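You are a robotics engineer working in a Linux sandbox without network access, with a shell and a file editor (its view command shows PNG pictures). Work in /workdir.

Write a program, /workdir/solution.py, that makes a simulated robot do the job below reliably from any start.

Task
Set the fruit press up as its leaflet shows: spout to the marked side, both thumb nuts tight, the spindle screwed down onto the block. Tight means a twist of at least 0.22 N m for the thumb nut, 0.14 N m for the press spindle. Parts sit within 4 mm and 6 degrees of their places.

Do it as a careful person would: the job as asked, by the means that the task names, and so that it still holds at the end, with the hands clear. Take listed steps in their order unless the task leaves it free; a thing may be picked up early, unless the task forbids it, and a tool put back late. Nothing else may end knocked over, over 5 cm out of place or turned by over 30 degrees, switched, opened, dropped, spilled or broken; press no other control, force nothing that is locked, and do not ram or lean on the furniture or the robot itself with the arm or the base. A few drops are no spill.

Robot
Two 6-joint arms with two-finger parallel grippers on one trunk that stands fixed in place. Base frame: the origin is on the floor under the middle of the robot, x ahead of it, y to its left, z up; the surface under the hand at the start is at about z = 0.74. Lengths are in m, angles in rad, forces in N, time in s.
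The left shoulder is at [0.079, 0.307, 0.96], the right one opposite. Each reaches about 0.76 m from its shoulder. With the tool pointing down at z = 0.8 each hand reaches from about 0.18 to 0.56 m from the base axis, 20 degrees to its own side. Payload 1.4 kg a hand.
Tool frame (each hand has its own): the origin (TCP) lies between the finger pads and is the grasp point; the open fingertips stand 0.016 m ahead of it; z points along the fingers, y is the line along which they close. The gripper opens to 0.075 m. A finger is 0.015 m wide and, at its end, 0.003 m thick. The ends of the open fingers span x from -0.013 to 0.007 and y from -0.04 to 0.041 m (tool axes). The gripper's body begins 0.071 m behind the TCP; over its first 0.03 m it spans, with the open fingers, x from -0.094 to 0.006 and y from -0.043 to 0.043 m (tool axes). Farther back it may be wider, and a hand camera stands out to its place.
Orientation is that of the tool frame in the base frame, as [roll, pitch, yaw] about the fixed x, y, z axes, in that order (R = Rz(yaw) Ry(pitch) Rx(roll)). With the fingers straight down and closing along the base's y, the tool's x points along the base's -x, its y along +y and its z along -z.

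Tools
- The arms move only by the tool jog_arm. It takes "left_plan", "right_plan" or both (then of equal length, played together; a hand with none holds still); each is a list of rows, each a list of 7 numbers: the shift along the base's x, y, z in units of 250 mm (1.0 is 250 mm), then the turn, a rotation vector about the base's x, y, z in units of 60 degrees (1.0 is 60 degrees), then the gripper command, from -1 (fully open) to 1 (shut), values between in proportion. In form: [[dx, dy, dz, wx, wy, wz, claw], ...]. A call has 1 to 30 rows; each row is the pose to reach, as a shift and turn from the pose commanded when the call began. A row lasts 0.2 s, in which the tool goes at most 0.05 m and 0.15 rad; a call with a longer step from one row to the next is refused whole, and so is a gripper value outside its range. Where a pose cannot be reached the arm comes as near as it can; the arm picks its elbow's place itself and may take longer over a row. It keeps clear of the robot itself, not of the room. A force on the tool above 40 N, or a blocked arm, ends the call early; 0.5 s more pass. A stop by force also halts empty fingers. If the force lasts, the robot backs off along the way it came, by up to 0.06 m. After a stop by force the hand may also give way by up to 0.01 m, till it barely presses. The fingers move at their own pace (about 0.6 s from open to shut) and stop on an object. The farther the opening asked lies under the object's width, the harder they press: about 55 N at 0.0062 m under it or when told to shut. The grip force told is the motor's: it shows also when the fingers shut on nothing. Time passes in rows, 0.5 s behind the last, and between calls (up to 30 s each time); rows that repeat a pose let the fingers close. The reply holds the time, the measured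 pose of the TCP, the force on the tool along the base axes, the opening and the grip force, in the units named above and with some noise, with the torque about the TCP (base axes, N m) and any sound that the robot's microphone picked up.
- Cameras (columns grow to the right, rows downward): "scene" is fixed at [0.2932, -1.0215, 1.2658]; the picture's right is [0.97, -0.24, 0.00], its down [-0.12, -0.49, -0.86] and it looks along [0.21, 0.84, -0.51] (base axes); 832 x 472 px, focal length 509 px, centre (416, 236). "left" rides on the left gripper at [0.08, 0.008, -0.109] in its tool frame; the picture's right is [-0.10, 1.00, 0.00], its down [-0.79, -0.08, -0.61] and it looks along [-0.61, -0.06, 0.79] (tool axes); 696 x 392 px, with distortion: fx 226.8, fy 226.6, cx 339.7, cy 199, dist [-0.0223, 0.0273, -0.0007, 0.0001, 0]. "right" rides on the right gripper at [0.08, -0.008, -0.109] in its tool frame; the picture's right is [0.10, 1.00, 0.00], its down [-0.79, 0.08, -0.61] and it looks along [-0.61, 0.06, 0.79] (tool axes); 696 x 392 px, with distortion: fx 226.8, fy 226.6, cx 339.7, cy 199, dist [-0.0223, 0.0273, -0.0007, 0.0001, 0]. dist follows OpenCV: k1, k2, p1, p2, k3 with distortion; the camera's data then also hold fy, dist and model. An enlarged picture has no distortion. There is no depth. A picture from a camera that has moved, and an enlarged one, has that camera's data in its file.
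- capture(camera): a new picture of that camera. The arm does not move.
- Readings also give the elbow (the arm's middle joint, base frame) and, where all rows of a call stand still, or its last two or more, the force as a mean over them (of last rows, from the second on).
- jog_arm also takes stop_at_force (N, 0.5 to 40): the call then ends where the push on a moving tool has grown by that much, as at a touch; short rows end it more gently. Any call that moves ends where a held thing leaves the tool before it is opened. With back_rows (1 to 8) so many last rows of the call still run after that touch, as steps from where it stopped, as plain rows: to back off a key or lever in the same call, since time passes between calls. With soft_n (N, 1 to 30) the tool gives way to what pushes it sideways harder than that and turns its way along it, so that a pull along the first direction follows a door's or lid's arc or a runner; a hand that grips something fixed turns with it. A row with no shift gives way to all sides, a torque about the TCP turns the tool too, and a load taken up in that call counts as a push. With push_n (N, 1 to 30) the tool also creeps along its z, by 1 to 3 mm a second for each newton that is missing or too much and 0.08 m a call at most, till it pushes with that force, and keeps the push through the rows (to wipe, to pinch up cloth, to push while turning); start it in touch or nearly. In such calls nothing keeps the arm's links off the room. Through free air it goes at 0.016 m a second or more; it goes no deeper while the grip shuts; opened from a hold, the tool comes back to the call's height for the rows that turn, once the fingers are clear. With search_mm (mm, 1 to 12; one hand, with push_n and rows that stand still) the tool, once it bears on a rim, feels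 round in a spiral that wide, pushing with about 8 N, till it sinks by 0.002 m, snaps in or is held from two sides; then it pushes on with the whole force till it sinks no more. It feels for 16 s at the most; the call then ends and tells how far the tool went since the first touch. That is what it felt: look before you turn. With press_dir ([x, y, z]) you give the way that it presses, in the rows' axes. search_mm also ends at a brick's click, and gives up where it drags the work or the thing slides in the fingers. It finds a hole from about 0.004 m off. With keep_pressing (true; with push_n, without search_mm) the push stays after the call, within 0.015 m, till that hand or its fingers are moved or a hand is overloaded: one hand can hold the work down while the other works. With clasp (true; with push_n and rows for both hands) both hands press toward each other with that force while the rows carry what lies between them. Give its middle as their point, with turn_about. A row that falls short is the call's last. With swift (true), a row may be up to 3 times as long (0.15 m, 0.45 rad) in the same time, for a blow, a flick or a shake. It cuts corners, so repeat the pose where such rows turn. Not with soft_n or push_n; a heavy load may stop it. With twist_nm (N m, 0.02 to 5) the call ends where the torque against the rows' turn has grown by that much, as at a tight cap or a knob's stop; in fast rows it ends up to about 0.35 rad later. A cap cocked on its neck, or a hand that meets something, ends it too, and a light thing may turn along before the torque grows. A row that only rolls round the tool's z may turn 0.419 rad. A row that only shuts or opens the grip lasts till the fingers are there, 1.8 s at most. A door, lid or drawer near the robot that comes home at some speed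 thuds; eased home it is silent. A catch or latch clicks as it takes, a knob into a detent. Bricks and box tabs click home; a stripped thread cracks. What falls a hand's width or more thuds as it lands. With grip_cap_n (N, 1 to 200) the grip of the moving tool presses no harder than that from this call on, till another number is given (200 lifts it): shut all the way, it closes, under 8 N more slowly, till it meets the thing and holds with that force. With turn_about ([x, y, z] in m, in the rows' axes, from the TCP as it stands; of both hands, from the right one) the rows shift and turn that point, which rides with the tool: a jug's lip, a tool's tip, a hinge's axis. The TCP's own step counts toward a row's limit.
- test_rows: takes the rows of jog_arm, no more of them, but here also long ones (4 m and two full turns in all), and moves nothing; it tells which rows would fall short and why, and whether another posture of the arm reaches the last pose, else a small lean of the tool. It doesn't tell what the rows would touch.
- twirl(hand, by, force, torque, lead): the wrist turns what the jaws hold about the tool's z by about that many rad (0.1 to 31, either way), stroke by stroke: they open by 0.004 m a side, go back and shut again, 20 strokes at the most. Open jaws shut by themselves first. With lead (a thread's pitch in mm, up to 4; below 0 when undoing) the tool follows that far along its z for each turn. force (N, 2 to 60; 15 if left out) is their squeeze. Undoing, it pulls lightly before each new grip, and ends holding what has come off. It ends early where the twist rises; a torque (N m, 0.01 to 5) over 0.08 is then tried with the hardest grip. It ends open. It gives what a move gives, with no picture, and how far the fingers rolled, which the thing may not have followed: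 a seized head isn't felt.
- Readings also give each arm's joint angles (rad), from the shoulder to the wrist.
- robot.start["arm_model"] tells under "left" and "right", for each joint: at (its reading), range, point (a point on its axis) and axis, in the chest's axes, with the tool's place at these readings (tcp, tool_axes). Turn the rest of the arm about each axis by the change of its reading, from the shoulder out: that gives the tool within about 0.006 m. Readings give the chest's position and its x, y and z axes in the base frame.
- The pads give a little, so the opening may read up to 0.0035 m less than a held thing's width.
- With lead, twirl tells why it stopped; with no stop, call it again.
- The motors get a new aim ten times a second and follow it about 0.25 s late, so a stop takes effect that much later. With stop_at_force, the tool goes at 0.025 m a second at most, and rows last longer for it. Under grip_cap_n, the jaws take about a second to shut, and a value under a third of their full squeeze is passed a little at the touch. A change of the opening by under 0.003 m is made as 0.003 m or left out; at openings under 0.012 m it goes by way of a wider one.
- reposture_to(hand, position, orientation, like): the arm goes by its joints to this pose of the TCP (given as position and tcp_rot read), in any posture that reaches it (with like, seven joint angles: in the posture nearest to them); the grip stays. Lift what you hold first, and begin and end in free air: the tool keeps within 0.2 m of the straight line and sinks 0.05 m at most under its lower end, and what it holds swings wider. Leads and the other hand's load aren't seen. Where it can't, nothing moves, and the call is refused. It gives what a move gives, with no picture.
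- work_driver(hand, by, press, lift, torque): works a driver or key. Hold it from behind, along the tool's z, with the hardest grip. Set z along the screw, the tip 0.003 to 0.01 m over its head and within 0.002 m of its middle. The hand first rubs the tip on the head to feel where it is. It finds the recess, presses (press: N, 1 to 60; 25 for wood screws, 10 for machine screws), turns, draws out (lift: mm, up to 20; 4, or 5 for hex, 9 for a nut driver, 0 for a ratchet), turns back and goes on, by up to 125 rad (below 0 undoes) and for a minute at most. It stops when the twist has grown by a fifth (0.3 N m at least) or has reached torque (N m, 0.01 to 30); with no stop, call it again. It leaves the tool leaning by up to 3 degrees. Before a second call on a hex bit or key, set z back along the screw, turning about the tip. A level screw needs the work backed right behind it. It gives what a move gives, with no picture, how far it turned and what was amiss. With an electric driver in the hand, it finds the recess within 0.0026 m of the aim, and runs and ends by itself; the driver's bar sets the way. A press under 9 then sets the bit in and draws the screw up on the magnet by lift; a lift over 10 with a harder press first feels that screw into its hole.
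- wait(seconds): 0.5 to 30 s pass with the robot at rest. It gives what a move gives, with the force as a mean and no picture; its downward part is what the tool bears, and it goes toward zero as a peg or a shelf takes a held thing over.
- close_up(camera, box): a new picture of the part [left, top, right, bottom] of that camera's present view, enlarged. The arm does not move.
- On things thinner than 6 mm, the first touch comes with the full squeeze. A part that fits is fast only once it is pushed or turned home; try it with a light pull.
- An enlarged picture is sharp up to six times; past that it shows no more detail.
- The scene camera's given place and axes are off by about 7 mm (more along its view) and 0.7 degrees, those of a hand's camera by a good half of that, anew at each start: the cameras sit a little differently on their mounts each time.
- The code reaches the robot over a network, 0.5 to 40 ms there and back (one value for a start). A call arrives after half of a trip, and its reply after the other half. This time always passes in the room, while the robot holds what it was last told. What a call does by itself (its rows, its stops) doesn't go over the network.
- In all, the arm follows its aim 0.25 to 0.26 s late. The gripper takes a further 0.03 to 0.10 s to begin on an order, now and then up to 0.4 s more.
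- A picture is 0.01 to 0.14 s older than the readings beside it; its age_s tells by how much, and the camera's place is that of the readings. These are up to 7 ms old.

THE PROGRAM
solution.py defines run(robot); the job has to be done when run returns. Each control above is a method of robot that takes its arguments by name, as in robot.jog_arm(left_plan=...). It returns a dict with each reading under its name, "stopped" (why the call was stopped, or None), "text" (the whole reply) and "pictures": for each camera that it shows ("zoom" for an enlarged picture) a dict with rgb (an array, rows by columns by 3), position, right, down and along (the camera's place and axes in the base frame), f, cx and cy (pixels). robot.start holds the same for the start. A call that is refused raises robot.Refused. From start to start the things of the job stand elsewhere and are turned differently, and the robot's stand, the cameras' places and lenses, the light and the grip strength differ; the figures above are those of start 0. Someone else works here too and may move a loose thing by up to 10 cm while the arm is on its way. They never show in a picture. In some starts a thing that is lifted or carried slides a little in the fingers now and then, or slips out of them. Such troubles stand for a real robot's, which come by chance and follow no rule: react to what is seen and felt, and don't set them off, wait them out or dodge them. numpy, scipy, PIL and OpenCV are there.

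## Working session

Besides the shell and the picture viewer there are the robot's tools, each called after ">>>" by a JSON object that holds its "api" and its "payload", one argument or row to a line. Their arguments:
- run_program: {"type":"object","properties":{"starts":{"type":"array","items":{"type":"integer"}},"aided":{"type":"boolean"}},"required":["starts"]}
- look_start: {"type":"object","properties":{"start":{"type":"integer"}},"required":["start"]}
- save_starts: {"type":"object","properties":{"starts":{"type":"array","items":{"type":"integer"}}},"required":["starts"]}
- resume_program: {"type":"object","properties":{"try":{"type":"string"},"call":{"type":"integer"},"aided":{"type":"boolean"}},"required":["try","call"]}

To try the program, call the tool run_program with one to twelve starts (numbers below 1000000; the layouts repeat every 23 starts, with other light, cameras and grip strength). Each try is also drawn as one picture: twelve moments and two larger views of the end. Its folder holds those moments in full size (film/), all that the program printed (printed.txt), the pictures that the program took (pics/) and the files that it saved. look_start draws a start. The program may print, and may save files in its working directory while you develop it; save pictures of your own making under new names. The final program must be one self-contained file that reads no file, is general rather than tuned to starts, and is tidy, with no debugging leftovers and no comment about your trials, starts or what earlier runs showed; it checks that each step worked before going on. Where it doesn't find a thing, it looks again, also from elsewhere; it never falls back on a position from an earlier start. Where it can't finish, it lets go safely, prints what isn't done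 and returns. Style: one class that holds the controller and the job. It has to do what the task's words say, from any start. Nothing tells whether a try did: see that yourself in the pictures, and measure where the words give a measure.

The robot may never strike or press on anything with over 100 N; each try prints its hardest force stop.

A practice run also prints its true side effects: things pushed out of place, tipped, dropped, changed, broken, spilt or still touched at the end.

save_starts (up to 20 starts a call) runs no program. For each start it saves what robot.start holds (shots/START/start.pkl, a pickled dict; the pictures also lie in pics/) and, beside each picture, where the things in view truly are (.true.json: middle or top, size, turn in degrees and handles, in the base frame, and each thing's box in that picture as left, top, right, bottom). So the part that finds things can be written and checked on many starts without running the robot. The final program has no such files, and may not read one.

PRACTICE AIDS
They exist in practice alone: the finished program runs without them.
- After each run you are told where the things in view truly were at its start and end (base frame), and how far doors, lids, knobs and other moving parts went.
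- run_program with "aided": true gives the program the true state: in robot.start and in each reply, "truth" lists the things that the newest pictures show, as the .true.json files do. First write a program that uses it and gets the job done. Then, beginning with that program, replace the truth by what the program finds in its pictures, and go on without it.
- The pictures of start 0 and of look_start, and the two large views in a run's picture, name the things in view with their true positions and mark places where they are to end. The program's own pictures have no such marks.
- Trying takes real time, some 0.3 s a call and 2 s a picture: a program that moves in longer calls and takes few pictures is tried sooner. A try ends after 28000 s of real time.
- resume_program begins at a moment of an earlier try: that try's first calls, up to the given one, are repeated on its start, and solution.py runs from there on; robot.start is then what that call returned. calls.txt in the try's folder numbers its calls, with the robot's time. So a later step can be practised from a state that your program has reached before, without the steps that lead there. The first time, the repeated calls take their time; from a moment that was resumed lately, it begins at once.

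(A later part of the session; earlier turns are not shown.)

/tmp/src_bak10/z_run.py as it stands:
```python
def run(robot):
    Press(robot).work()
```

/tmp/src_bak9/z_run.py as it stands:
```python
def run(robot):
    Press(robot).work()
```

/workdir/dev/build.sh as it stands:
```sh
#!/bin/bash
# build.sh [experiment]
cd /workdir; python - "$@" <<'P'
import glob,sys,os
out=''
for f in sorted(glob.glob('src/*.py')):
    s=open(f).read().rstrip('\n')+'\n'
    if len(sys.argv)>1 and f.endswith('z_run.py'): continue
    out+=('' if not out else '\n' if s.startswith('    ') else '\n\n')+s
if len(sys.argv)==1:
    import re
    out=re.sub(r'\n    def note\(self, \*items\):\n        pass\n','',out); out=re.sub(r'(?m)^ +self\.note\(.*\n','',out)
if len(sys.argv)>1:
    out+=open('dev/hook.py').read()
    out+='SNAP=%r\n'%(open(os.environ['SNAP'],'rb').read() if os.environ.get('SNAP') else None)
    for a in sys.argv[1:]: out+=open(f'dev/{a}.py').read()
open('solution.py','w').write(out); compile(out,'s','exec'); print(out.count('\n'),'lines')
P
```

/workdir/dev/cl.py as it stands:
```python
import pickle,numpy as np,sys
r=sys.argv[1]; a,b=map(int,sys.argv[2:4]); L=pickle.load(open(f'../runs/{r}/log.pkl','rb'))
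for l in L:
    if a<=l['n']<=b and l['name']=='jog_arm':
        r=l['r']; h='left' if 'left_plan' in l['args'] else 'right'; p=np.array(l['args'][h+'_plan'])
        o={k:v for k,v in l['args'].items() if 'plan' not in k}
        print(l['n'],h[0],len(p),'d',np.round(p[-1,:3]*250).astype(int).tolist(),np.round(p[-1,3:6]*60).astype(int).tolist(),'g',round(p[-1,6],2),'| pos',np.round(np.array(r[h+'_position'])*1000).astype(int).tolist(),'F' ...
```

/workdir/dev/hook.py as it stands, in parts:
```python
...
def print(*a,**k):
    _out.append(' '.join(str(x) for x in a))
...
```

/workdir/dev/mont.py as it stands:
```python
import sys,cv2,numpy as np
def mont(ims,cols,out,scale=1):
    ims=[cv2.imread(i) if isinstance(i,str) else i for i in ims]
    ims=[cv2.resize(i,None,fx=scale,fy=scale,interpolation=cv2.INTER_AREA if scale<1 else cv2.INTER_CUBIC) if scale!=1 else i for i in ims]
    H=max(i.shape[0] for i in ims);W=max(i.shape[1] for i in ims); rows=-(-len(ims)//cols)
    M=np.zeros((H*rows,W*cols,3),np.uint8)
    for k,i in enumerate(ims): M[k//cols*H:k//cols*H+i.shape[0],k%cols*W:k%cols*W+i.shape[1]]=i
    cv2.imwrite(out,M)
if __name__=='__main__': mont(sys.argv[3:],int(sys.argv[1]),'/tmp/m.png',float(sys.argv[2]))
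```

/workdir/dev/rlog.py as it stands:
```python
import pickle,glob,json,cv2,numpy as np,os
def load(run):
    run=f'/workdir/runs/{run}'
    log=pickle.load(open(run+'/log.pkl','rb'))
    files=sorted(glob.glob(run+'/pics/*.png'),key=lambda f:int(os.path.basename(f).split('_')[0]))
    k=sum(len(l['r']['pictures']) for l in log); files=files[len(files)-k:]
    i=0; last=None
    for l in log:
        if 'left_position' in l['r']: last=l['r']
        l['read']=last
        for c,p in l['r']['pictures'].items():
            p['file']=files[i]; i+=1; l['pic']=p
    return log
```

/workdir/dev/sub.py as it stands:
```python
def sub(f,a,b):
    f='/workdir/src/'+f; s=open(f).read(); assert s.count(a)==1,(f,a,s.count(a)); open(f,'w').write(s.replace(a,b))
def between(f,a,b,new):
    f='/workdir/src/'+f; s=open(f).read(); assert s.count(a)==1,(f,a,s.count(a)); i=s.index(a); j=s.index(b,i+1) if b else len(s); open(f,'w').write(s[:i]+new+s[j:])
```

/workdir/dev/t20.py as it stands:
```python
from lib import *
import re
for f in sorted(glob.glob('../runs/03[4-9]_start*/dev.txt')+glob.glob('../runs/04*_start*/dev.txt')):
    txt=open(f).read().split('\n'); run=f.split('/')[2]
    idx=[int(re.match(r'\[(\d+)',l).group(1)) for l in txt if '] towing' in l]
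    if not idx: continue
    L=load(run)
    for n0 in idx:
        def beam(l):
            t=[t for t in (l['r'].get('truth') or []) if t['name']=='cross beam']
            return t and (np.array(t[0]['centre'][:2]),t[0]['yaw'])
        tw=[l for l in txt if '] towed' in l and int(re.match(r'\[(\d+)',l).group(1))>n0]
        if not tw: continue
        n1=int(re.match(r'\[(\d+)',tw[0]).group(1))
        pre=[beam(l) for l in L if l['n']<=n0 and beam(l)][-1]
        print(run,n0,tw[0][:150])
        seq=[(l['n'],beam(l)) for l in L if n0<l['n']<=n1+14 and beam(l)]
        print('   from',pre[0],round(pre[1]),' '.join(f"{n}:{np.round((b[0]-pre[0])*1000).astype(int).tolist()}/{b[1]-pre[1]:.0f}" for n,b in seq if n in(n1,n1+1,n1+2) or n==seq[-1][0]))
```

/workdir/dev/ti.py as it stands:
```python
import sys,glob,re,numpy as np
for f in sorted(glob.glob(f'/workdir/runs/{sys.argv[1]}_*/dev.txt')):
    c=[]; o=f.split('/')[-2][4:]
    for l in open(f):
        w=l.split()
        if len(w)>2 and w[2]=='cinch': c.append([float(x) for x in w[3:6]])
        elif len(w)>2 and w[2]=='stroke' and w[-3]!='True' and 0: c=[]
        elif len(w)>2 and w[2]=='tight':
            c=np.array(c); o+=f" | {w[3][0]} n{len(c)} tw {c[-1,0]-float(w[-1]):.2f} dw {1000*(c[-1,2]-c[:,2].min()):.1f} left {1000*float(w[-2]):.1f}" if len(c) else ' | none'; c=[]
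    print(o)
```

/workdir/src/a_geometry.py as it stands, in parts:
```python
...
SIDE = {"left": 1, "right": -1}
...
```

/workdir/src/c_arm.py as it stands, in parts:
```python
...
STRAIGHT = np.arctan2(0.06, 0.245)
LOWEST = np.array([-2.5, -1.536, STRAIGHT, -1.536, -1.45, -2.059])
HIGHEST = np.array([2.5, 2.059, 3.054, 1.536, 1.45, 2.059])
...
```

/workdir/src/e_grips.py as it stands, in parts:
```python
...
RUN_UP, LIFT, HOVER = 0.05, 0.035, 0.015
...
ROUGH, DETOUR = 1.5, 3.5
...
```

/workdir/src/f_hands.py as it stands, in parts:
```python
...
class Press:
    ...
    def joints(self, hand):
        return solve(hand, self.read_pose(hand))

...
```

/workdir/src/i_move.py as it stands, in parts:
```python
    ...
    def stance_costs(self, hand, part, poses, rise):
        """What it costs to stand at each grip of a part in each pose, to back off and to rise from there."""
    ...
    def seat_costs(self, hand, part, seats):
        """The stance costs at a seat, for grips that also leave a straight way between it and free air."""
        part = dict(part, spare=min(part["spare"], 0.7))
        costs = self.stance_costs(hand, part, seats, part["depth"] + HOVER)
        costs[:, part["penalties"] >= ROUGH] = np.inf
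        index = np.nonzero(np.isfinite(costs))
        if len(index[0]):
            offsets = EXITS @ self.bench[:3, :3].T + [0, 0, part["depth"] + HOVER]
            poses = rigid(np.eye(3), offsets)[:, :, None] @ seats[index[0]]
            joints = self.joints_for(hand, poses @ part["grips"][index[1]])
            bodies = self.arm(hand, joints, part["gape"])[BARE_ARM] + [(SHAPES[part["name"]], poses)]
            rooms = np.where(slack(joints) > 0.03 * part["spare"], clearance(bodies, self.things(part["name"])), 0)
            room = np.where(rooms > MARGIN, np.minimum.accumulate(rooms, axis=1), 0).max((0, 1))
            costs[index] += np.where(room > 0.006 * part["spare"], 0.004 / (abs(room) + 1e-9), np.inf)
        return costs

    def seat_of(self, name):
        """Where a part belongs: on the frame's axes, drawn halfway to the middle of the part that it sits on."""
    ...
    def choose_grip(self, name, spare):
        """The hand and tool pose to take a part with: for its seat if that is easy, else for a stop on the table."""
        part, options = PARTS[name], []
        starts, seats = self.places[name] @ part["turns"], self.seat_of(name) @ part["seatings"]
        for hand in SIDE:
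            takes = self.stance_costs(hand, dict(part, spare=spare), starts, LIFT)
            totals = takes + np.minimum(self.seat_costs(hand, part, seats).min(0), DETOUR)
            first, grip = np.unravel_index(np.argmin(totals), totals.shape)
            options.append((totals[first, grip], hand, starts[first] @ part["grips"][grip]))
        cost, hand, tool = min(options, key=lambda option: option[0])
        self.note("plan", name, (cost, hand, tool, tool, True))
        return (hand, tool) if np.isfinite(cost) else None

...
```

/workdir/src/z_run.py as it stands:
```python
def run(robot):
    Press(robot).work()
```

```bash
cd /workdir/dev; python - <<'P'
from sub import *
sub('i_move.py','''            costs[index] += np.where(room > 0.006 * part["spare"], 0.004 / (abs(room) + 1e-9), np.inf)
        return costs
''','''            costs[index] += np.where(room > 0.006 * part["spare"], 0.004 / (abs(room) + 1e-9), np.inf)
            costs[index] += np.clip(40 * (STIFF_ELBOW - joints[0, 0, :, 2]), 0, 2.5)
        return costs
''')
sub('i_move.py','''        for hand in SIDE:
            takes = self.stance_costs(hand, dict(part, spare=spare), starts, LIFT)
            totals = takes + np.minimum(self.seat_costs(hand, part, seats).min(0), DETOUR)
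''','''        puts = {hand: self.seat_costs(hand, part, seats).min(0) for hand in SIDE}
        detour = DETOUR + np.clip(np.min(list(puts.values())) - 1, 0, 2 * DETOUR)
        for hand in SIDE:
            totals = self.stance_costs(hand, dict(part, spare=spare), starts, LIFT) + np.minimum(puts[hand], detour)
''')
sub('c_arm.py','''LOWEST = ''','''STIFF_ELBOW = STRAIGHT + 0.37  # straighter than this, the joints' friction reads as a large force
LOWEST = ''')
P
sed -i 's/^                if tw:$/                if tw:/' t11.py
(OMP_NUM_THREADS=1 python t11.py 0 1 2 3 4 5 6 7 8 9 > /tmp/a.txt 2>&1 &  OMP_NUM_THREADS=1 python t11.py 10 11 12 13 14 15 16 17 18 19 > /tmp/b.txt 2>&1; wait); cat /tmp/a.txt /tmp/b.txt | sed 's/S[lr][-0-9]*\/[0-9]*\/[0-9.]*//g'
```

```text
0 y0.21 pan:l4.6/10 (3.9) r2.2/40 (1.3)  basket:r1.0/10 (0.7)  plate:r1.3/40 (0.8)  block:l2.1/50 (1.5)  beam:TOWrroom0.024x0.07t30p0.06 r2.5/20 (1.3)  nut 1:r1.9/30 (0.9)   nut 2:r1.7/30 (0.8)   spindle:r3.1/5 (1.2)   26
1 y0.21 pan:l2.3/45 (1.4)  basket:r1.0/30 (0.6)  plate:l1.6/45 (1.0)  block:r1.8/40 (1.1)  beam:TOWrroom0.012x-0.06t40p0.04 TOWrroom0.007x0.04t40p0.09 r2.5/50 (0.9)  nut 1:r2.0/40 (0.9)   nut 2:r1.8/30 (0.8)   spindle:r3.0/5 (1.2)   23
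2 y0.21 pan:l4.1/45 (3.1)  basket:r0.9/40 (0.6)  plate:l1.4/40 (0.9)  block:r1.8/40 (1.2)  beam:r2.3/50 (1.0)  nut 1:l2.1/50 (0.8)   nut 2:r1.9/30 (0.9)   spindle:r3.1/5 (1.2)   17
3 y0.21 pan:l3.5/30 (1.8)  basket:r1.0/45 (0.6)  plate:l1.3/30 (0.9)  block:l2.0/50 (1.2)  beam:r2.7/45 (1.5)  nut 1:l2.0/50 (0.8)   nut 2:r1.9/40 (0.9)   spindle:r5.2/20 (5.0) r2.8/5 (1.2)   26
4 y0.21 pan:l2.3/45 (1.4)  basket:r0.9/40 (0.6)  plate:l1.6/45 (1.0)  block:r1.7/40 (1.1)  beam:TOWrroom0.040x0.04t50p0.09 r2.4/20 (1.2)  nut 1:r1.9/40 (0.9)   nut 2:r1.8/30 (0.8)   spindle:r2.8/5 (1.2)   18
5 y0.22 pan:l1.8/10 (1.1)  basket:l2.5/50 (0.8)  plate:l1.6/10 (1.0)  block:l1.7/10 (1.2)  beam:l2.1/45 (0.8)  nut 1:l1.8/30 (0.8)   nut 2:l1.8/40 (0.8)   spindle:l4.0/35 (1.2)   20
6 y0.32 pan:r2.3/40 (1.3)  basket:r1.0/10 (0.7)  plate:r1.5/40 (0.8)  block:r2.0/50 (1.2)  beam:r5.6/10 (4.1) r2.2/20 (1.3)  nut 1:r1.9/30 (0.9)   nut 2:r1.7/30 (0.8)   spindle:r7.1/48 (4.8) l2.7/5 (1.2)   40
7 y0.21 pan:l2.9/45 (1.4)  basket:r1.0/45 (0.6)  plate:l1.6/50 (0.9)  block:l1.9/45 (1.2)  beam:r2.2/20 (1.2)  nut 1:r2.0/45 (0.9)   nut 2:r1.8/30 (0.8)   spindle:r2.8/5 (1.2)   16
8 y0.21 pan:r2.5/30 (1.7)  basket:r1.1/30 (0.7)  plate:r1.9/50 (0.9)  block:r2.0/45 (1.2)  beam:r3.5/20 (1.9)  nut 1:r1.8/40 (0.8)   nut 2:r1.8/40 (0.8)   spindle:r5.2/5 (5.0) r2.9/25 (1.2)   25
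9 y0.21 pan:r2.8/30 (1.7)  basket:r1.0/10 (0.7)  plate:l1.7/50 (1.1)  block:r1.8/40 (1.2)  beam:r2.3/45 (1.1)  nut 1:r1.9/30 (0.9)   nut 2:r1.8/30 (0.8)   spindle:r5.7/45 (5.1) r2.9/5 (1.2)   27
10 y0.21 pan:l4.5/0 (4.1) r2.5/50 (1.4)  basket:r1.0/10 (0.7)  plate:l1.7/50 (1.1)  block:r1.7/30 (1.2)  beam:TOWrroom0.060x-0.04t50p0.09 r2.4/40 (1.1)  nut 1:r1.9/30 (0.9)   nut 2:r1.7/30 (0.8)   spindle:r5.3/11 (4.6) r2.8/5 (1.2)   36
11 y0.21 pan:l2.4/40 (1.3)  basket:r0.9/40 (0.6)  plate:l1.4/40 (0.9)  block:l1.8/45 (1.2)  beam:l2.5/50 (1.0)  nut 1:r2.1/50 (0.9)   nut 2:r1.8/30 (0.9)   spindle:r3.5/5 (1.4)   15
12 y0.21 pan:r3.0/20 (2.2)  basket:r1.0/40 (0.6)  plate:r1.3/30 (0.8)  block:r1.7/20 (1.2)  beam:TOWrroom0.012x0.09t50p0.06 l6.9/50 (4.8) r2.6/10 (1.7)  nut 1:r1.8/30 (0.8)   nut 2:r1.7/30 (0.8)   spindle:r6.6/48 (5.2) r3.0/25 (1.2)   39
13 y0.21 pan:l2.3/40 (1.4)  basket:r0.9/40 (0.6)  plate:l1.6/45 (1.0)  block:l2.1/50 (1.3)  beam:TOWrroom0.060x-0.04t50p0.09 r2.2/45 (1.0)  nut 1:r2.0/40 (0.9)   nut 2:r1.8/30 (0.8)   spindle:r3.3/5 (1.5)   17
14 y0.22 pan:l2.3/40 (1.3)  basket:r1.1/10 (0.8)  plate:l1.5/40 (0.9)  block:l2.1/50 (1.2)  beam:r2.7/20 (1.5)  nut 1:r2.0/45 (0.9)   nut 2:r1.8/30 (0.8)   spindle:r5.5/30 (4.8) r2.8/5 (1.2)   25
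15 y0.21 pan:r2.8/40 (1.3)  basket:r1.1/10 (0.7)  plate:r1.5/45 (0.9)  block:l2.0/50 (1.3)  beam:TOWrroom0.034x-0.04t50p0.09 r2.3/50 (0.9)  nut 1:r1.9/40 (0.9)   nut 2:r1.8/30 (0.8)   spindle:r4.3/5 (1.5)   18
16 y0.21 pan:l2.3/40 (1.3)  basket:r1.0/40 (0.6)  plate:l1.6/30 (0.9)  block:l1.8/40 (1.2)  beam:r2.3/50 (1.0)  nut 1:r2.1/50 (0.9)   nut 2:r1.9/30 (0.9)   spindle:r5.5/45 (5.0) r2.8/5 (1.2)   28
17 y0.21 pan:l2.3/40 (1.4)  basket:r1.0/40 (0.6)  plate:l1.6/45 (1.0)  block:l1.9/50 (1.3)  beam:TOWrroom0.009x-0.09t50p0.09 r3.5/30 (1.8)  nut 1:r2.1/50 (1.0)   nut 2:r1.9/40 (0.9)   spindle:r3.2/25 (1.1)   14
18 y0.21 pan:l2.8/40 (1.7)  basket:r0.9/40 (0.6)  plate:l1.5/40 (0.9)  block:l1.9/45 (1.2)  beam:r2.4/40 (1.1)  nut 1:r2.0/45 (0.9)   nut 2:r1.8/30 (0.8)   spindle:r4.3/35 (1.3)   16
19 y0.21 pan:l2.2/40 (1.3)  basket:r1.2/50 (0.6)  plate:l1.4/40 (0.9)  block:l1.9/40 (1.2)  beam:r6.0/30 (5.3) l3.2/30 (1.8)  nut 1:l2.1/50 (0.8)   nut 2:r2.0/45 (0.9)   spindle:r2.7/5 (1.2)   20
```

```bash
cd /workdir; rm -rf /tmp/src_bak11; cp -r src /tmp/src_bak11; dev/build.sh devp e10; df -h /workdir | tail -1
```

```text
2036 lines
/dev/vda        252G   23G   59G  28% /
```

>>> {"api": "run_program", "payload": {
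  "starts": [92,102,95,119,116,81,63,94,97,99,107,128],
  "aided": true
}}

```text
start 92: the program ran to its end; ended at 1615 s after 1111 calls; force stops 0; side effects: none; picture: runs/039_start92/film.png
truly, at the start (base frame, m): juice pan middle [0.585, 0.087, 0.751], turned 95.0 degrees; slatted press basket middle [0.268, -0.245, 0.782], turned 64.0 degrees; pressing plate middle [0.386, 0.117, 0.754], turned 71.0 degrees; packing block middle [0.557, 0.216, 0.756], turned -173.0 degrees; cross beam middle [0.598, -0.392, 0.751], turned 86.0 degrees; thumb nut middle [0.458, -0.339, 0.793], turned -67.0 degrees; thumb nut middle [0.478, -0.385, 0.793], turned -67.0 degrees; press spindle middle [0.401, -0.564, 0.748], turned 15.0 degrees; spindle rest middle [0.48, -0.39, 0.761], turned -67.0 degrees; press frame middle [0.495, -0.15, 0.833], turned -90.0 degrees
truly, at the end (base frame, m): juice pan middle [0.479, -0.151, 0.777], turned -90.0 degrees; slatted press basket middle [0.495, -0.151, 0.812], turned -91.0 degrees; pressing plate middle [0.495, -0.151, 0.846], turned 21.0 degrees; packing block middle [0.496, -0.151, 0.86], turned -159.0 degrees; cross beam middle [0.494, -0.149, 0.907], turned -90.0 degrees; thumb nut middle [0.495, -0.062, 0.929], turned 95.0 degrees; thumb nut middle [0.495, -0.238, 0.929], turned 71.0 degrees; press spindle middle [0.494, -0.149, 0.925], turned 73.0 degrees; spindle rest middle [0.48, -0.39, 0.761], turned -67.0 degrees; clay seedling pot middle [0.05, 0.705, 0.964], turned 0.0 degrees; press frame middle [0.495, -0.15, 0.833], turned -90.0 degrees
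Trying again: the pan is not where it was
Trying again: the pan is not where it was
Trying again: the pan is not where it was
The press is set up.
real 2419 sim 1614.5 calls 1111 in calls 2226

start 102: the program ran to its end; ended at 1482 s after 1036 calls; force stops 0; side effects: none; picture: runs/039_start102/film.png
truly, at the start (base frame, m): juice pan middle [0.541, 0.076, 0.751], turned 2.0 degrees; slatted press basket middle [0.276, -0.263, 0.782], turned 148.0 degrees; pressing plate middle [0.474, 0.251, 0.754], turned 99.0 degrees; packing block middle [0.378, 0.053, 0.756], turned 78.0 degrees; cross beam middle [0.582, -0.466, 0.751], turned -112.0 degrees; thumb nut middle [0.412, -0.455, 0.793], turned -105.0 degrees; thumb nut middle [0.399, -0.503, 0.793], turned -105.0 degrees; press spindle middle [0.372, -0.601, 0.748], turned 82.0 degrees; press frame middle [0.495, -0.15, 0.833], turned -90.0 degrees; spindle rest middle [0.398, -0.508, 0.761], turned -105.0 degrees; clay seedling pot middle [0.05, 0.705, 0.964], turned 0.0 degrees
truly, at the end (base frame, m): juice pan middle [0.479, -0.15, 0.777], turned -89.0 degrees; slatted press basket middle [0.496, -0.151, 0.812], turned 1.0 degrees; pressing plate middle [0.494, -0.15, 0.846], turned 108.0 degrees; packing block middle [0.495, -0.15, 0.86], turned 40.0 degrees; cross beam middle [0.495, -0.151, 0.907], turned -90.0 degrees; thumb nut middle [0.495, -0.238, 0.929], turned 37.0 degrees; thumb nut middle [0.495, -0.062, 0.929], turned -9.0 degrees; press spindle middle [0.495, -0.151, 0.925], turned 68.0 degrees; spindle rest middle [0.397, -0.508, 0.761], turned -105.0 degrees; press frame middle [0.495, -0.15, 0.833], turned -90.0 degrees
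The press is set up.
real 2288 sim 1482.4 calls 1036 in calls 2114

start 95: the program ran to its end; ended at 1770 s after 1236 calls; force stops 0; side effects: none; picture: runs/039_start95/film.png
truly, at the start (base frame, m): juice pan middle [0.295, 0.297, 0.751], turned 125.0 degrees; slatted press basket middle [0.572, -0.16, 0.782], turned -126.0 degrees; pressing plate middle [0.453, 0.484, 0.754], turned -131.0 degrees; packing block middle [0.704, 0.29, 0.756], turned 38.0 degrees; cross beam middle [0.603, -0.337, 0.751], turned 173.0 degrees; thumb nut middle [0.346, -0.253, 0.793], turned -75.0 degrees; thumb nut middle [0.359, -0.302, 0.793], turned -75.0 degrees; press spindle middle [0.252, -0.03, 0.748], turned -115.0 degrees; spindle rest middle [0.36, -0.306, 0.761], turned -75.0 degrees; press frame middle [0.495, 0.05, 0.833], turned -90.0 degrees
truly, at the end (base frame, m): juice pan middle [0.478, 0.049, 0.777], turned -90.0 degrees; slatted press basket middle [0.495, 0.05, 0.812], turned -113.0 degrees; pressing plate middle [0.494, 0.051, 0.846], turned -150.0 degrees; packing block middle [0.495, 0.05, 0.86], turned 13.0 degrees; cross beam middle [0.495, 0.051, 0.907], turned -90.0 degrees; thumb nut middle [0.495, 0.138, 0.929], turned 33.0 degrees; thumb nut middle [0.495, -0.038, 0.929], turned -94.0 degrees; press spindle middle [0.495, 0.051, 0.925], turned 86.0 degrees; spindle rest middle [0.36, -0.306, 0.761], turned -75.0 degrees
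Trying again: the pan has shifted in the fingers
Trying again: the block is not where it was
Trying again: the spindle is not in the fingers
Trying again: stopped in row 1 (right hand): the held thing left the tool; the commanded pose is now the measured one
The press is set up.
real 2644 sim 1769.7 calls 1236 in calls 2411

start 119: the program ran to its end; ended at 1577 s after 1114 calls; force stops 0; side effects: none; picture: runs/039_start119/film.png
truly, at the start (base frame, m): juice pan middle [0.544, 0.128, 0.751], turned -102.0 degrees; slatted press basket middle [0.403, -0.308, 0.782], turned -73.0 degrees; pressing plate middle [0.465, 0.358, 0.754], turned 38.0 degrees; packing block middle [0.389, 0.068, 0.756], turned 151.0 degrees; cross beam middle [0.621, -0.428, 0.751], turned 65.0 degrees; thumb nut middle [0.488, -0.434, 0.793], turned -87.0 degrees; thumb nut middle [0.49, -0.484, 0.793], turned -87.0 degrees; press spindle middle [0.344, -0.46, 0.748], turned 156.0 degrees; press frame middle [0.495, -0.1, 0.833], turned -90.0 degrees; spindle rest middle [0.49, -0.489, 0.761], turned -87.0 degrees; clay seedling pot middle [0.05, 0.755, 0.964], turned 0.0 degrees
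truly, at the end (base frame, m): juice pan middle [0.478, -0.099, 0.777], turned -90.0 degrees; slatted press basket middle [0.495, -0.099, 0.812], turned 20.0 degrees; pressing plate middle [0.495, -0.101, 0.846], turned 38.0 degrees; packing block middle [0.495, -0.1, 0.86], turned 119.0 degrees; cross beam middle [0.495, -0.1, 0.907], turned -90.0 degrees; thumb nut middle [0.495, -0.012, 0.929], turned 100.0 degrees; thumb nut middle [0.495, -0.188, 0.929], turned 47.0 degrees; press spindle middle [0.495, -0.1, 0.925], turned 95.0 degrees; spindle rest middle [0.49, -0.489, 0.761], turned -87.0 degrees; press frame middle [0.495, -0.1, 0.833], turned -90.0 degrees
The press is set up.
real 2428 sim 1577.3 calls 1114 in calls 2253

start 116: the program ran to its end; ended at 1593 s after 1089 calls; force stops 0; side effects: none; picture: runs/039_start116/film.png
truly, at the start (base frame, m): juice pan middle [0.594, 0.182, 0.751], turned -115.0 degrees; slatted press basket middle [0.315, -0.275, 0.782], turned -157.0 degrees; pressing plate middle [0.391, 0.279, 0.754], turned -104.0 degrees; packing block middle [0.257, 0.062, 0.756], turned 93.0 degrees; cross beam middle [0.659, -0.235, 0.751], turned -84.0 degrees; thumb nut middle [0.331, -0.389, 0.793], turned -74.0 degrees; thumb nut middle [0.345, -0.437, 0.793], turned -74.0 degrees; press spindle middle [0.467, -0.442, 0.748], turned 36.0 degrees; spindle rest middle [0.346, -0.442, 0.761], turned -74.0 degrees; press frame middle [0.495, -0.1, 0.833], turned -90.0 degrees
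truly, at the end (base frame, m): juice pan middle [0.479, -0.099, 0.777], turned -89.0 degrees; slatted press basket middle [0.494, -0.098, 0.812], turned -30.0 degrees; pressing plate middle [0.495, -0.1, 0.846], turned 173.0 degrees; packing block middle [0.495, -0.1, 0.86], turned -8.0 degrees; cross beam middle [0.495, -0.099, 0.907], turned -89.0 degrees; thumb nut middle [0.495, -0.188, 0.929], turned -10.0 degrees; thumb nut middle [0.495, -0.012, 0.929], turned 149.0 degrees; press spindle middle [0.495, -0.099, 0.925], turned 86.0 degrees; spindle rest middle [0.346, -0.442, 0.761], turned -74.0 degrees; press frame middle [0.495, -0.1, 0.833], turned -90.0 degrees
Trying again: the plate is not where it was
The press is set up.
real 2394 sim 1593.3 calls 1089 in calls 2202

start 81: the program ran to its end; ended at 1618 s after 1092 calls; force stops 0; side effects: none; picture: runs/039_start81/film.png
truly, at the start (base frame, m): juice pan middle [0.493, -0.011, 0.751], turned 94.0 degrees; slatted press basket middle [0.319, -0.383, 0.782], turned -12.0 degrees; pressing plate middle [0.334, 0.12, 0.754], turned 88.0 degrees; packing block middle [0.311, -0.024, 0.756], turned 129.0 degrees; cross beam middle [0.632, -0.149, 0.751], turned 97.0 degrees; thumb nut middle [0.483, -0.47, 0.793], turned -107.0 degrees; thumb nut middle [0.468, -0.518, 0.793], turned -107.0 degrees; press spindle middle [0.555, -0.73, 0.748], turned -166.0 degrees; press frame middle [0.495, -0.25, 0.833], turned -90.0 degrees; spindle rest middle [0.467, -0.523, 0.761], turned -107.0 degrees
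truly, at the end (base frame, m): juice pan middle [0.479, -0.25, 0.777], turned -90.0 degrees; slatted press basket middle [0.494, -0.25, 0.812], turned 136.0 degrees; pressing plate middle [0.495, -0.249, 0.846], turned 28.0 degrees; packing block middle [0.495, -0.249, 0.86], turned 74.0 degrees; cross beam middle [0.496, -0.251, 0.907], turned 90.0 degrees; thumb nut middle [0.495, -0.338, 0.929], turned 27.0 degrees; thumb nut middle [0.495, -0.162, 0.929], turned 89.0 degrees; press spindle middle [0.496, -0.251, 0.925], turned 79.0 degrees; clay seedling pot middle [0.05, 0.605, 0.964], turned 0.0 degrees; press frame middle [0.495, -0.25, 0.833], turned -90.0 degrees; spindle rest middle [0.467, -0.523, 0.761], turned -107.0 degrees; clay seedling pot middle [-0.1, 0.605, 0.964], turned 0.0 degrees
Trying again: the basket is not where it was
Trying again: the spindle is not where it was
The press is set up.
real 2414 sim 1618.2 calls 1092 in calls 2215

start 63: the program ran to its end; ended at 1670 s after 1193 calls; force stops 0; side effects: none; picture: runs/039_start63/film.png
truly, at the start (base frame, m): juice pan middle [0.466, 0.184, 0.751], turned -69.0 degrees; slatted press basket middle [0.492, -0.249, 0.782], turned 173.0 degrees; pressing plate middle [0.359, 0.359, 0.754], turned -123.0 degrees; packing block middle [0.611, 0.34, 0.756], turned -110.0 degrees; cross beam middle [0.648, -0.385, 0.751], turned -99.0 degrees; thumb nut middle [0.424, -0.381, 0.793], turned -115.0 degrees; thumb nut middle [0.403, -0.426, 0.793], turned -115.0 degrees; press spindle middle [0.565, -0.443, 0.748], turned -33.0 degrees; spindle rest middle [0.401, -0.431, 0.761], turned -115.0 degrees; press frame middle [0.545, -0.05, 0.833], turned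 -90.0 degrees
truly, at the end (base frame, m): juice pan middle [0.529, -0.05, 0.777], turned -90.0 degrees; slatted press basket middle [0.546, -0.05, 0.812], turned -178.0 degrees; pressing plate middle [0.547, -0.05, 0.846], turned -111.0 degrees; packing block middle [0.546, -0.05, 0.86], turned -133.0 degrees; cross beam middle [0.546, -0.051, 0.907], turned 90.0 degrees; thumb nut middle [0.545, -0.138, 0.929], turned -35.0 degrees; thumb nut middle [0.545, 0.038, 0.929], turned -5.0 degrees; press spindle middle [0.546, -0.051, 0.925], turned 94.0 degrees; spindle rest middle [0.401, -0.431, 0.761], turned -115.0 degrees
Trying again: the pan is not where it was
The press is set up.
real 2510 sim 1669.8 calls 1193 in calls 2297

start 94: the program ran to its end; ended at 1626 s after 1126 calls; force stops 0; side effects: none; picture: runs/039_start94/film.png
truly, at the start (base frame, m): juice pan middle [0.582, 0.252, 0.751], turned 44.0 degrees; slatted press basket middle [0.541, -0.216, 0.782], turned 11.0 degrees; pressing plate middle [0.505, 0.474, 0.754], turned -31.0 degrees; packing block middle [0.344, 0.115, 0.756], turned 156.0 degrees; cross beam middle [0.309, -0.531, 0.751], turned -163.0 degrees; thumb nut middle [0.362, -0.27, 0.793], turned -83.0 degrees; thumb nut middle [0.368, -0.319, 0.793], turned -83.0 degrees; press spindle middle [0.493, -0.414, 0.748], turned 34.0 degrees; press frame middle [0.495, 0.0, 0.833], turned -90.0 degrees; spindle rest middle [0.369, -0.324, 0.761], turned -83.0 degrees
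truly, at the end (base frame, m): juice pan middle [0.479, 0.0, 0.777], turned -90.0 degrees; slatted press basket middle [0.496, 0.0, 0.812], turned -2.0 degrees; pressing plate middle [0.496, -0.001, 0.846], turned -62.0 degrees; packing block middle [0.495, -0.001, 0.86], turned 104.0 degrees; cross beam middle [0.496, 0.001, 0.907], turned -90.0 degrees; thumb nut middle [0.495, 0.088, 0.929], turned 112.0 degrees; thumb nut middle [0.495, -0.088, 0.929], turned -179.0 degrees; press spindle middle [0.496, 0.001, 0.925], turned 102.0 degrees; spindle rest middle [0.369, -0.324, 0.761], turned -83.0 degrees
Trying again: the pan has shifted in the fingers
The press is set up.
real 2449 sim 1625.8 calls 1126 in calls 2262

start 97: the program ran to its end; ended at 1584 s after 1080 calls; force stops 0; side effects: none; picture: runs/039_start97/film.png
truly, at the start (base frame, m): juice pan middle [0.222, 0.685, 0.751], turned 42.0 degrees; slatted press basket middle [0.743, 0.173, 0.782], turned -141.0 degrees; pressing plate middle [0.053, 0.5, 0.754], turned 89.0 degrees; packing block middle [0.152, 0.592, 0.756], turned 120.0 degrees; cross beam middle [0.603, 0.385, 0.751], turned 147.0 degrees; thumb nut middle [0.486, 0.077, 0.793], turned -70.0 degrees; thumb nut middle [0.503, 0.03, 0.793], turned -70.0 degrees; press spindle middle [0.533, 0.195, 0.748], turned -118.0 degrees; spindle rest middle [0.504, 0.025, 0.761], turned -70.0 degrees; press frame middle [0.385, 0.385, 0.833], turned -45.0 degrees
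truly, at the end (base frame, m): juice pan middle [0.373, 0.374, 0.777], turned -45.0 degrees; slatted press basket middle [0.385, 0.386, 0.812], turned -80.0 degrees; pressing plate middle [0.384, 0.386, 0.846], turned -59.0 degrees; packing block middle [0.385, 0.387, 0.86], turned 65.0 degrees; cross beam middle [0.385, 0.384, 0.907], turned 135.0 degrees; thumb nut middle [0.323, 0.448, 0.929], turned 86.0 degrees; thumb nut middle [0.448, 0.323, 0.929], turned 77.0 degrees; press spindle middle [0.385, 0.384, 0.925], turned 150.0 degrees; press frame middle [0.386, 0.385, 0.833], turned -45.0 degrees
The press is set up.
real 2374 sim 1584.1 calls 1080 in calls 2178

start 99: the program ran to its end; ended at 1529 s after 1072 calls; force stops 0; side effects: none; picture: runs/039_start99/film.png
truly, at the start (base frame, m): juice pan middle [0.347, 0.274, 0.751], turned -144.0 degrees; slatted press basket middle [0.636, -0.26, 0.782], turned -4.0 degrees; pressing plate middle [0.654, 0.144, 0.754], turned 164.0 degrees; packing block middle [0.548, 0.255, 0.756], turned -6.0 degrees; cross beam middle [0.314, -0.312, 0.751], turned 67.0 degrees; thumb nut middle [0.436, -0.406, 0.793], turned -99.0 degrees; thumb nut middle [0.428, -0.455, 0.793], turned -99.0 degrees; press spindle middle [0.495, -0.304, 0.748], turned -4.0 degrees; spindle rest middle [0.427, -0.46, 0.761], turned -99.0 degrees; press frame middle [0.495, -0.05, 0.833], turned -90.0 degrees
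truly, at the end (base frame, m): juice pan middle [0.479, -0.049, 0.777], turned -89.0 degrees; slatted press basket middle [0.495, -0.049, 0.812], turned 11.0 degrees; pressing plate middle [0.495, -0.05, 0.846], turned 144.0 degrees; packing block middle [0.495, -0.049, 0.86], turned -44.0 degrees; cross beam middle [0.495, -0.051, 0.907], turned 90.0 degrees; thumb nut middle [0.495, -0.138, 0.929], turned 82.0 degrees; thumb nut middle [0.495, 0.038, 0.929], turned 1.0 degrees; press spindle middle [0.495, -0.051, 0.925], turned 94.0 degrees; spindle rest middle [0.427, -0.46, 0.761], turned -99.0 degrees
Trying again: stopped in row 7 (left hand): the held thing left the tool; the commanded pose is now the measured one
The press is set up.
real 2345 sim 1528.5 calls 1072 in calls 2175

start 107: the program ran to its end; ended at 1571 s after 1077 calls; force stops 0; side effects: none; picture: runs/039_start107/film.png
truly, at the start (base frame, m): juice pan middle [0.502, 0.141, 0.751], turned 3.0 degrees; slatted press basket middle [0.287, -0.231, 0.782], turned -172.0 degrees; pressing plate middle [0.349, 0.236, 0.754], turned -162.0 degrees; packing block middle [0.633, 0.206, 0.756], turned 161.0 degrees; cross beam middle [0.657, -0.474, 0.751], turned -92.0 degrees; thumb nut middle [0.371, -0.401, 0.793], turned -63.0 degrees; thumb nut middle [0.394, -0.446, 0.793], turned -63.0 degrees; press spindle middle [0.519, -0.539, 0.748], turned 147.0 degrees; spindle rest middle [0.396, -0.45, 0.761], turned -63.0 degrees; press frame middle [0.495, -0.1, 0.833], turned -90.0 degrees
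truly, at the end (base frame, m): juice pan middle [0.478, -0.1, 0.777], turned -90.0 degrees; slatted press basket middle [0.495, -0.099, 0.812], turned 41.0 degrees; pressing plate middle [0.495, -0.1, 0.846], turned 134.0 degrees; packing block middle [0.494, -0.1, 0.86], turned 149.0 degrees; cross beam middle [0.495, -0.101, 0.907], turned 90.0 degrees; thumb nut middle [0.495, -0.012, 0.929], turned 150.0 degrees; thumb nut middle [0.495, -0.188, 0.929], turned 129.0 degrees; press spindle middle [0.495, -0.101, 0.925], turned 71.0 degrees; spindle rest middle [0.396, -0.45, 0.761], turned -63.0 degrees; press frame middle [0.495, -0.1, 0.833], turned -90.0 degrees
The press is set up.
real 2366 sim 1570.6 calls 1077 in calls 2187

start 128: the program ran to its end; ended at 1548 s after 1076 calls; force stops 0; side effects: none; picture: runs/039_start128/film.png
truly, at the start (base frame, m): juice pan middle [0.457, 0.167, 0.751], turned -82.0 degrees; slatted press basket middle [0.616, -0.316, 0.782], turned -14.0 degrees; pressing plate middle [0.453, 0.353, 0.754], turned 28.0 degrees; packing block middle [0.674, 0.124, 0.756], turned -26.0 degrees; cross beam middle [0.618, -0.533, 0.751], turned -87.0 degrees; thumb nut middle [0.374, -0.3, 0.793], turned -71.0 degrees; thumb nut middle [0.391, -0.347, 0.793], turned -71.0 degrees; press spindle middle [0.506, -0.329, 0.748], turned 82.0 degrees; spindle rest middle [0.392, -0.352, 0.761], turned -71.0 degrees; clay seedling pot middle [0.05, 0.755, 0.964], turned 0.0 degrees
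truly, at the end (base frame, m): juice pan middle [0.478, -0.1, 0.777], turned -90.0 degrees; slatted press basket middle [0.495, -0.099, 0.812], turned 7.0 degrees; pressing plate middle [0.496, -0.1, 0.846], turned 29.0 degrees; packing block middle [0.496, -0.099, 0.86], turned -31.0 degrees; cross beam middle [0.495, -0.101, 0.907], turned 91.0 degrees; thumb nut middle [0.495, -0.012, 0.929], turned 111.0 degrees; thumb nut middle [0.495, -0.188, 0.929], turned -11.0 degrees; press spindle middle [0.495, -0.101, 0.925], turned 59.0 degrees; spindle rest middle [0.392, -0.352, 0.761], turned -71.0 degrees
Trying again: the beam has shifted in the fingers
The press is set up.
real 2411 sim 1547.7 calls 1076 in calls 2237
```

```bash
cd /workdir/dev; python ti.py 039 2>&1 | cut -c1-200 | tail -14; sed -i 's/03\[4-9\]_start/039_start/' t20.py; python t20.py | cut -c1-170; grep -n "pan\|Trying" ../runs/039_start92/dev.txt | grep -v "review" | head -40 | cut -c1-160
```

```text
start102 | n n13 tw 0.48 dw 0.0 left -0.3 | n n6 tw 0.44 dw 0.0 left 0.4 | s n5 tw 0.40 dw 0.3 left 2.4
start107 | n n9 tw 0.48 dw 0.0 left 0.5 | n n7 tw 0.48 dw 0.0 left 0.1 | s n4 tw 0.40 dw 0.0 left 0.8
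start116 | n n9 tw 0.46 dw 0.0 left -0.4 | n n10 tw 0.54 dw 0.0 left 1.3 | s n2 tw 0.66 dw 0.0 left 1.2
start119 | n n7 tw 0.42 dw 0.0 left -0.2 | n n6 tw 0.45 dw 0.1 left 0.6 | s n2 tw 0.60 dw 0.0 left 0.3
start128 | n n7 tw 0.47 dw 0.0 left -0.0 | n n9 tw 0.43 dw 0.3 left -0.9 | s n1 tw 0.37 dw 0.0 left -0.2
start63 | n n5 tw 0.77 dw 0.0 left 0.1 | n n15 tw 0.46 dw 0.0 left -0.7 | s n2 tw 0.51 dw 0.0 left -0.0
start81 | n n9 tw 0.46 dw 0.0 left 0.2 | n n8 tw 0.51 dw 0.0 left -0.3 | s n2 tw 0.48 dw 0.0 left 0.6
start92 | n n7 tw 0.60 dw 0.0 left -1.1 | n n10 tw 0.50 dw 0.3 left -0.7 | s n2 tw 0.55 dw 0.0 left 0.2
start94 | n n14 tw 0.42 dw 0.0 left -0.7 | n n10 tw 0.53 dw 0.0 left -0.8 | s n2 tw 0.70 dw 0.0 left -0.1
start95 | n n11 tw 0.44 dw 0.0 left -0.4 | n n13 tw 0.49 dw 0.0 left -0.0 | s n2 tw 0.77 dw 0.0 left 0.2
start97 | n n3 tw 0.49 dw 0.0 left 0.9 | n n5 tw 0.52 dw 0.0 left -0.1 | s n1 tw 0.38 dw 0.0 left 0.8
start99 | n n4 tw 0.43 dw 0.0 left 0.4 | n n11 tw 0.43 dw 0.0 left -0.3 | s n2 tw 0.63 dw 0.0 left 0.8
039_start107 396 [402 447s] towed [ 0.6466 -0.4337  0.7666] [3.6, 0.5, 3.4] [ 0.6271 -0.4786  0.7387] -75.3303
   from [ 0.657 -0.474] -92 402:[-21, -1]/13 403:[-30, -2]/19 404:[-38, -2]/24 416:[-38, -2]/24
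039_start107 422 [428 484s] towed [ 0.576  -0.4211  0.7674] [3.5, 1.9, 2.7] [ 0.5976 -0.4889  0.7384] -51.7171
   from [ 0.619 -0.476] -68 428:[-14, -12]/15 429:[-21, -14]/20 430:[-28, -16]/26 442:[-28, -16]/26
039_start116 426 [432 495s] towed [ 0.6534 -0.1746  0.7684] [-0.7, -0.1, 3.1] [ 0.6427 -0.2384  0.74  ] -73.4042
   from [ 0.659 -0.235] -84 432:[-9, -2]/7 433:[-15, -3]/12 434:[-19, -4]/15 446:[-19, -4]/15
039_start119 445 [451 480s] towed [ 0.5998 -0.3707  0.7669] [1.3, -1.8, 5.8] [ 0.5696 -0.4186  0.7394] -85.2489
   from [ 0.621 -0.428] 65 451:[-37, 17]/22 452:[-50, 21]/31 453:[-68, 22]/42 465:[-68, 22]/42
039_start128 418 [424 460s] towed [ 0.5735 -0.4951  0.7676] [2.9, 1.7, 5.1] [ 0.5692 -0.5469  0.7393] -56.0865
   from [ 0.618 -0.533] -87 424:[-37, -10]/27 425:[-49, -11]/34 426:[-61, -8]/40 438:[-61, -8]/40
039_start63 472 [478 511s] towed [ 0.6228 -0.2957  0.7681] [3.7, -1.2, 5.1] [ 0.619  -0.3897  0.7409] -72.6106
   from [ 0.648 -0.385] -99 478:[-25, 4]/21 479:[-31, 6]/29 480:[-42, 9]/41 492:[-43, 9]/41
039_start81 416 [422 480s] towed [ 0.6189 -0.0608  0.7638] [2.0, 0.2, 2.1] [ 0.6192 -0.1497  0.738 ] -73.5265
   from [ 0.632 -0.149] 97 422:[-10, -2]/8 423:[-15, -3]/14 424:[-19, -5]/17 436:[-19, -5]/17
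039_start81 449 [455 539s] towed [ 0.6455 -0.2336  0.7646] [4.0, 1.1, 3.9] [ 0.6015 -0.1536  0.7384] -76.5603
   from [ 0.613 -0.154] 113 455:[-10, -4]/-8 456:[-16, -5]/-13 457:[-18, -5]/-17 469:[-18, -5]/-17
039_start92 488 [494 579s] towed [ 0.5865 -0.3235  0.7667] [4.7, 0.6, 4.6] [ 0.5745 -0.3923  0.7387] -78.1178
   from [ 0.598 -0.392] 86 494:[-17, -1]/15 495:[-28, -1]/23 496:[-39, -3]/30 508:[-39, -3]/30
19:[42 70s] scan left pan 0.76 0.99 [0.5663 0.0868 0.7392] vs true [-0.8, -1.0, -0.8, 0.2, 0.0, -0.0]
36:[65 91s] look left pan 0.75 [1.6, -0.9, -0.1, -0.1, 0.1, 0.1] vs true [0.9, -1.9, -1.0, 0.1, 0.1, 0.1]
53:INSTALL pan
54:[94 125s] plan pan left cost 4.69 final tilt 10 heading 80 at [0.0167 0.0623 0.0145]
55:[97 132s] look left pan 0.19 [20.1, 15.6, 3.5, 0.1, -0.1, 2.5] vs true [-26.1, -20.3, 2.6, 0.2, -0.0, 2.5]
56:Trying again: the pan is not where it was
57:[101 137s] look left pan 0.19 [-12.1, -23.9, -0.9, -0.0, -0.0, 3.5] vs true [-67.2, -65.8, -1.9, 0.1, 0.1, 3.6]
58:[103 143s] look left pan 0.19 [-26.0, -25.0, -0.4, 0.1, 0.0, 1.7] vs true [-81.2, -66.8, -1.3, 0.2, 0.1, 1.8]
59:[106 152s] look right pan 0.22 [33.5, 23.1, 2.4, -0.0, -0.0, 1.0] vs true [-21.7, -18.8, 1.5, 0.1, 0.1, 1.0]
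60:[110 160s] scan left pan 0.74 1.0 [0.6244 0.1261 0.7397] vs true [1.4, -1.8, -0.3, 0.3, 0.0, -0.1]
61:[112 163s] look left pan 0.78 [-1.1, -0.4, -0.2, -0.1, 0.2, 0.0] vs true [0.3, -2.2, -0.5, 0.1, 0.2, -0.1]
62:[112 163s] plan pan left cost 4.75 final tilt 50 heading -40 at [-0.0456  0.0456  0.0145]
63:[114 169s] look left pan 0.68 [2.0, 2.9, -1.4, -0.1, 0.1, 0.1] vs true [2.3, 0.7, -1.8, 0.1, 0.3, 0.0]
64:[116 171s] look left pan 0.66 [-0.2, -1.3, -0.8, -0.7, 0.2, -89.5] vs true [2.1, -0.6, -2.6, -0.4, 0.4, -89.5]
65:Trying again: the pan is not where it was
66:[120 176s] look left pan 0.71 [-0.9, 1.8, 0.6, 0.8, -0.2, 88.9] vs true [1.2, 1.2, -2.0, 0.0, 0.4, -0.6]
67:[120 176s] plan pan left cost 4.91 final tilt 50 heading -41 at [-0.0456  0.0456  0.0145]
68:[122 179s] look left pan 0.67 [0.2, -2.0, -0.7, -0.0, 0.1, 0.2] vs true [1.4, -0.8, -2.8, 0.0, 0.4, -0.4]
69:[124 181s] look left pan 0.67 [0.6, -2.2, 0.1, -0.9, 0.0, -99.7] vs true [2.0, -3.1, -2.7, -0.5, 0.3, -100.1]
70:Trying again: the pan is not where it was
71:[128 186s] look left pan 0.72 [-1.3, 1.1, 0.6, 1.1, -0.1, 99.4] vs true [0.7, -1.9, -2.1, 0.1, 0.5, -0.6]
72:[128 186s] plan pan left cost 4.93 final tilt 50 heading -56 at [-0.0322  0.0559  0.0145]
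73:[130 190s] look left pan 0.7 [1.6, 3.0, 0.6, -0.0, -0.1, 0.4] vs true [2.4, 1.1, -1.5, 0.1, 0.4, -0.2]
74:[132 192s] look left pan 0.68 [-0.8, -3.2, -0.7, -0.0, 0.0, -0.3] vs true [1.6, -2.1, -2.2, 0.1, 0.4, -0.5]
79:[138 197s] took left pan 0.0032
81:[141 201s] hold left pan 0.76 [-2.7, 2.8, 0.3, 0.1, 0.0, 2.0] 
82:[141 201s] plan pan left cost 4.72 stage [ 0.2976 -0.0599] tilt 50 heading -114 at 
85:[146 213s] hold left pan 0.78 [-0.1, 0.4, -0.1, 0.1, 0.1, 0.1] 
86:[152 221s] look left pan 0.69 [2.7, -1.7, -0.7, 0.2, 0.3, 1.3] vs true [3.1, 0.2, -0.7, 0.2, 0.3, 0.0]
87:[152 221s] plan pan right cost 2.31 final tilt 40 heading 84 at [ 0.0456 -0.0456  0.0145]
88:[155 232s] look right pan 0.71 [-5.1, -0.2, -0.4, -0.0, 0.1, 0.3] vs true [-2.0, -0.0, -1.2, 0.2, 0.3, 0.3]
89:[157 234s] look right pan 0.71 [-0.0, -0.5, -0.3, -0.1, 0.0, 0.0] vs true [-2.1, -0.5, -1.4, 0.0, 0.4, 0.3]
94:[163 240s] took right pan 0.0024
96:[166 243s] hold right pan 0.69 [0.1, -3.5, -1.2, -0.0, -1.1, 2.4] 
97:[166 243s] plan pan right cost 1.34 final tilt 40 heading -47 at 
98:[172 258s] hold right pan 0.75 [-0.8, 0.6, 0.3, 0.1, 0.3, -0.3] 
100:[174 258s] gauge right pan 0.74 [0.1, 1.4, -0.2, 0.2, 0.1, -0.0] vs true [0.6, 0.2, -0.5, 0.3, 0.3, -0.2]
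102:[177 262s] gauge left pan 0.73 [-1.3, 0.4, 0.6, 0.1, 0.3, 0.4] vs true [-0.7, -0.8, 0.3, 0.2, 0.5, 0.3]
103:[177 262s] miss pan [3.8, -1.5, -11.2, -0.3, -0.4, 0.1] F [-1.6, -1.0, -0.5] vs true [-0.8, 0.5, 0.2, 0.3, 0.4, -0.1]
110:[184 267s] gauge right pan 0.74 [1.2, 0.0, -0.7, -0.0, -0.0, -0.2] vs true [1.1, 0.4, -0.9, -0.2, 0.0, -1.1]
```

```bash
cd /workdir/dev; python cl.py 039_start92 487 499 | cut -c1-150; python - <<'P'
from lib import *
L=load('039_start92')
for l in L:
    if 487<=l['n']<=499:
        t=[t for t in (l['r'].get('truth') or []) if t['name']=='cross beam']
        print(l['n'],l['name'],l['r'].get('time_s'),t and (t[0]['centre'],t[0]['yaw'],t[0]['tilt']), list(l['r'].get('pictures',{})) if 'pictures' in l['r'] else '')
P
```

```text
487 r 3 d [2, 0, 4] [0, 0, 0] g 1.0 | pos [636, -330, 765] F [-1.2, -0.2, -0.5] Mz -0.01 w 0.0 42.3  
488 r 1 d [1, 0, 1] [0, 0, 0] g 1.0 | pos [638, -330, 768] F [-1.9, 0.4, -0.4] Mz 0.0 w 0.0 42.1  
489 r 5 d [-11, 1, -1] [0, 0, 0] g 1.0 | pos [629, -330, 768] F [3.1, 0.4, -1.1] Mz 0.0 w 0.0 42.3  
490 r 5 d [-12, 1, -2] [0, 0, 0] g 1.0 | pos [624, -328, 771] F [4.0, -0.2, 0.5] Mz 0.02 w 0.0 42.1  
491 r 5 d [-17, 1, -6] [0, 2, 0] g 1.0 | pos [615, -327, 773] F [0.2, -0.4, 0.7] Mz -0.01 w 0.0 42.9  
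492 r 5 d [-18, 1, -7] [0, 2, 0] g 1.0 | pos [606, -327, 773] F [0.2, 0.5, 1.8] Mz 0.02 w 0.0 42.2  
493 r 5 d [-18, 1, -8] [0, 2, 0] g 1.0 | pos [597, -327, 774] F [8.5, 0.3, 1.8] Mz 0.04 w 0.0 42.0  
494 r 5 d [-20, 2, -9] [0, 2, 0] g 1.0 | pos [588, -326, 773] F [4.7, 0.6, 4.6] Mz -0.02 w 0.0 42.6  
495 r 4 d [-10, 1, 12] [0, 2, 0] g 1.0 | pos [568, -324, 772] F [0.0, -2.0, 2.6] Mz 0.09 w 0.0 42.9  
496 r 7 d [9, -1, 43] [0, -2, 0] g 1.0 | pos [540, -324, 788] F [-2.1, 1.0, -0.8] Mz 0.02 w 0.0 42.4  
497 r 8 d [37, -1, 47] [0, -8, 0] g 1.0 | pos [577, -324, 836] F [-1.7, 1.0, -1.7] Mz -0.03 w 0.0 42.2  
498 r 2 d [0, 0, 0] [0, 0, 0] g -1.0 | pos [578, -325, 837] F [0.2, 0.9, -0.7] Mz 0.0 w 0.0748 0.0  
499 r 15 d [-371, 3, 183] [4, 14, 10] g -1.0 | pos [211, -322, 1024] F [0.6, 0.5, 0.4] Mz -0.03 w 0.0748 0.0  
487 jog_arm 568.7 ([0.598, -0.392, 0.751], 86.0, 0) []
488 jog_arm 569.4 ([0.598, -0.392, 0.751], 86.0, 0) []
489 jog_arm 570.9 ([0.598, -0.392, 0.751], 86.0, 0) []
490 jog_arm 572.5 ([0.597, -0.392, 0.751], 87.0, 0) []
491 jog_arm 574.0 ([0.593, -0.392, 0.751], 89.0, 0) []
492 jog_arm 575.5 ([0.588, -0.392, 0.751], 93.0, 0) []
493 jog_arm 577.1 ([0.584, -0.393, 0.751], 97.0, 0) []
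494 jog_arm 578.6 ([0.581, -0.393, 0.751], 101.0, 0) []
495 jog_arm 579.9 ([0.57, -0.393, 0.751], 109.0, 0) []
496 jog_arm 581.9 ([0.559, -0.395, 0.751], 116.0, 0) []
497 jog_arm 584.0 ([0.559, -0.395, 0.751], 116.0, 0) []
498 jog_arm 585.3 ([0.559, -0.395, 0.751], 116.0, 0) []
499 jog_arm 588.8 ([0.559, -0.395, 0.751], 116.0, 0) []
```

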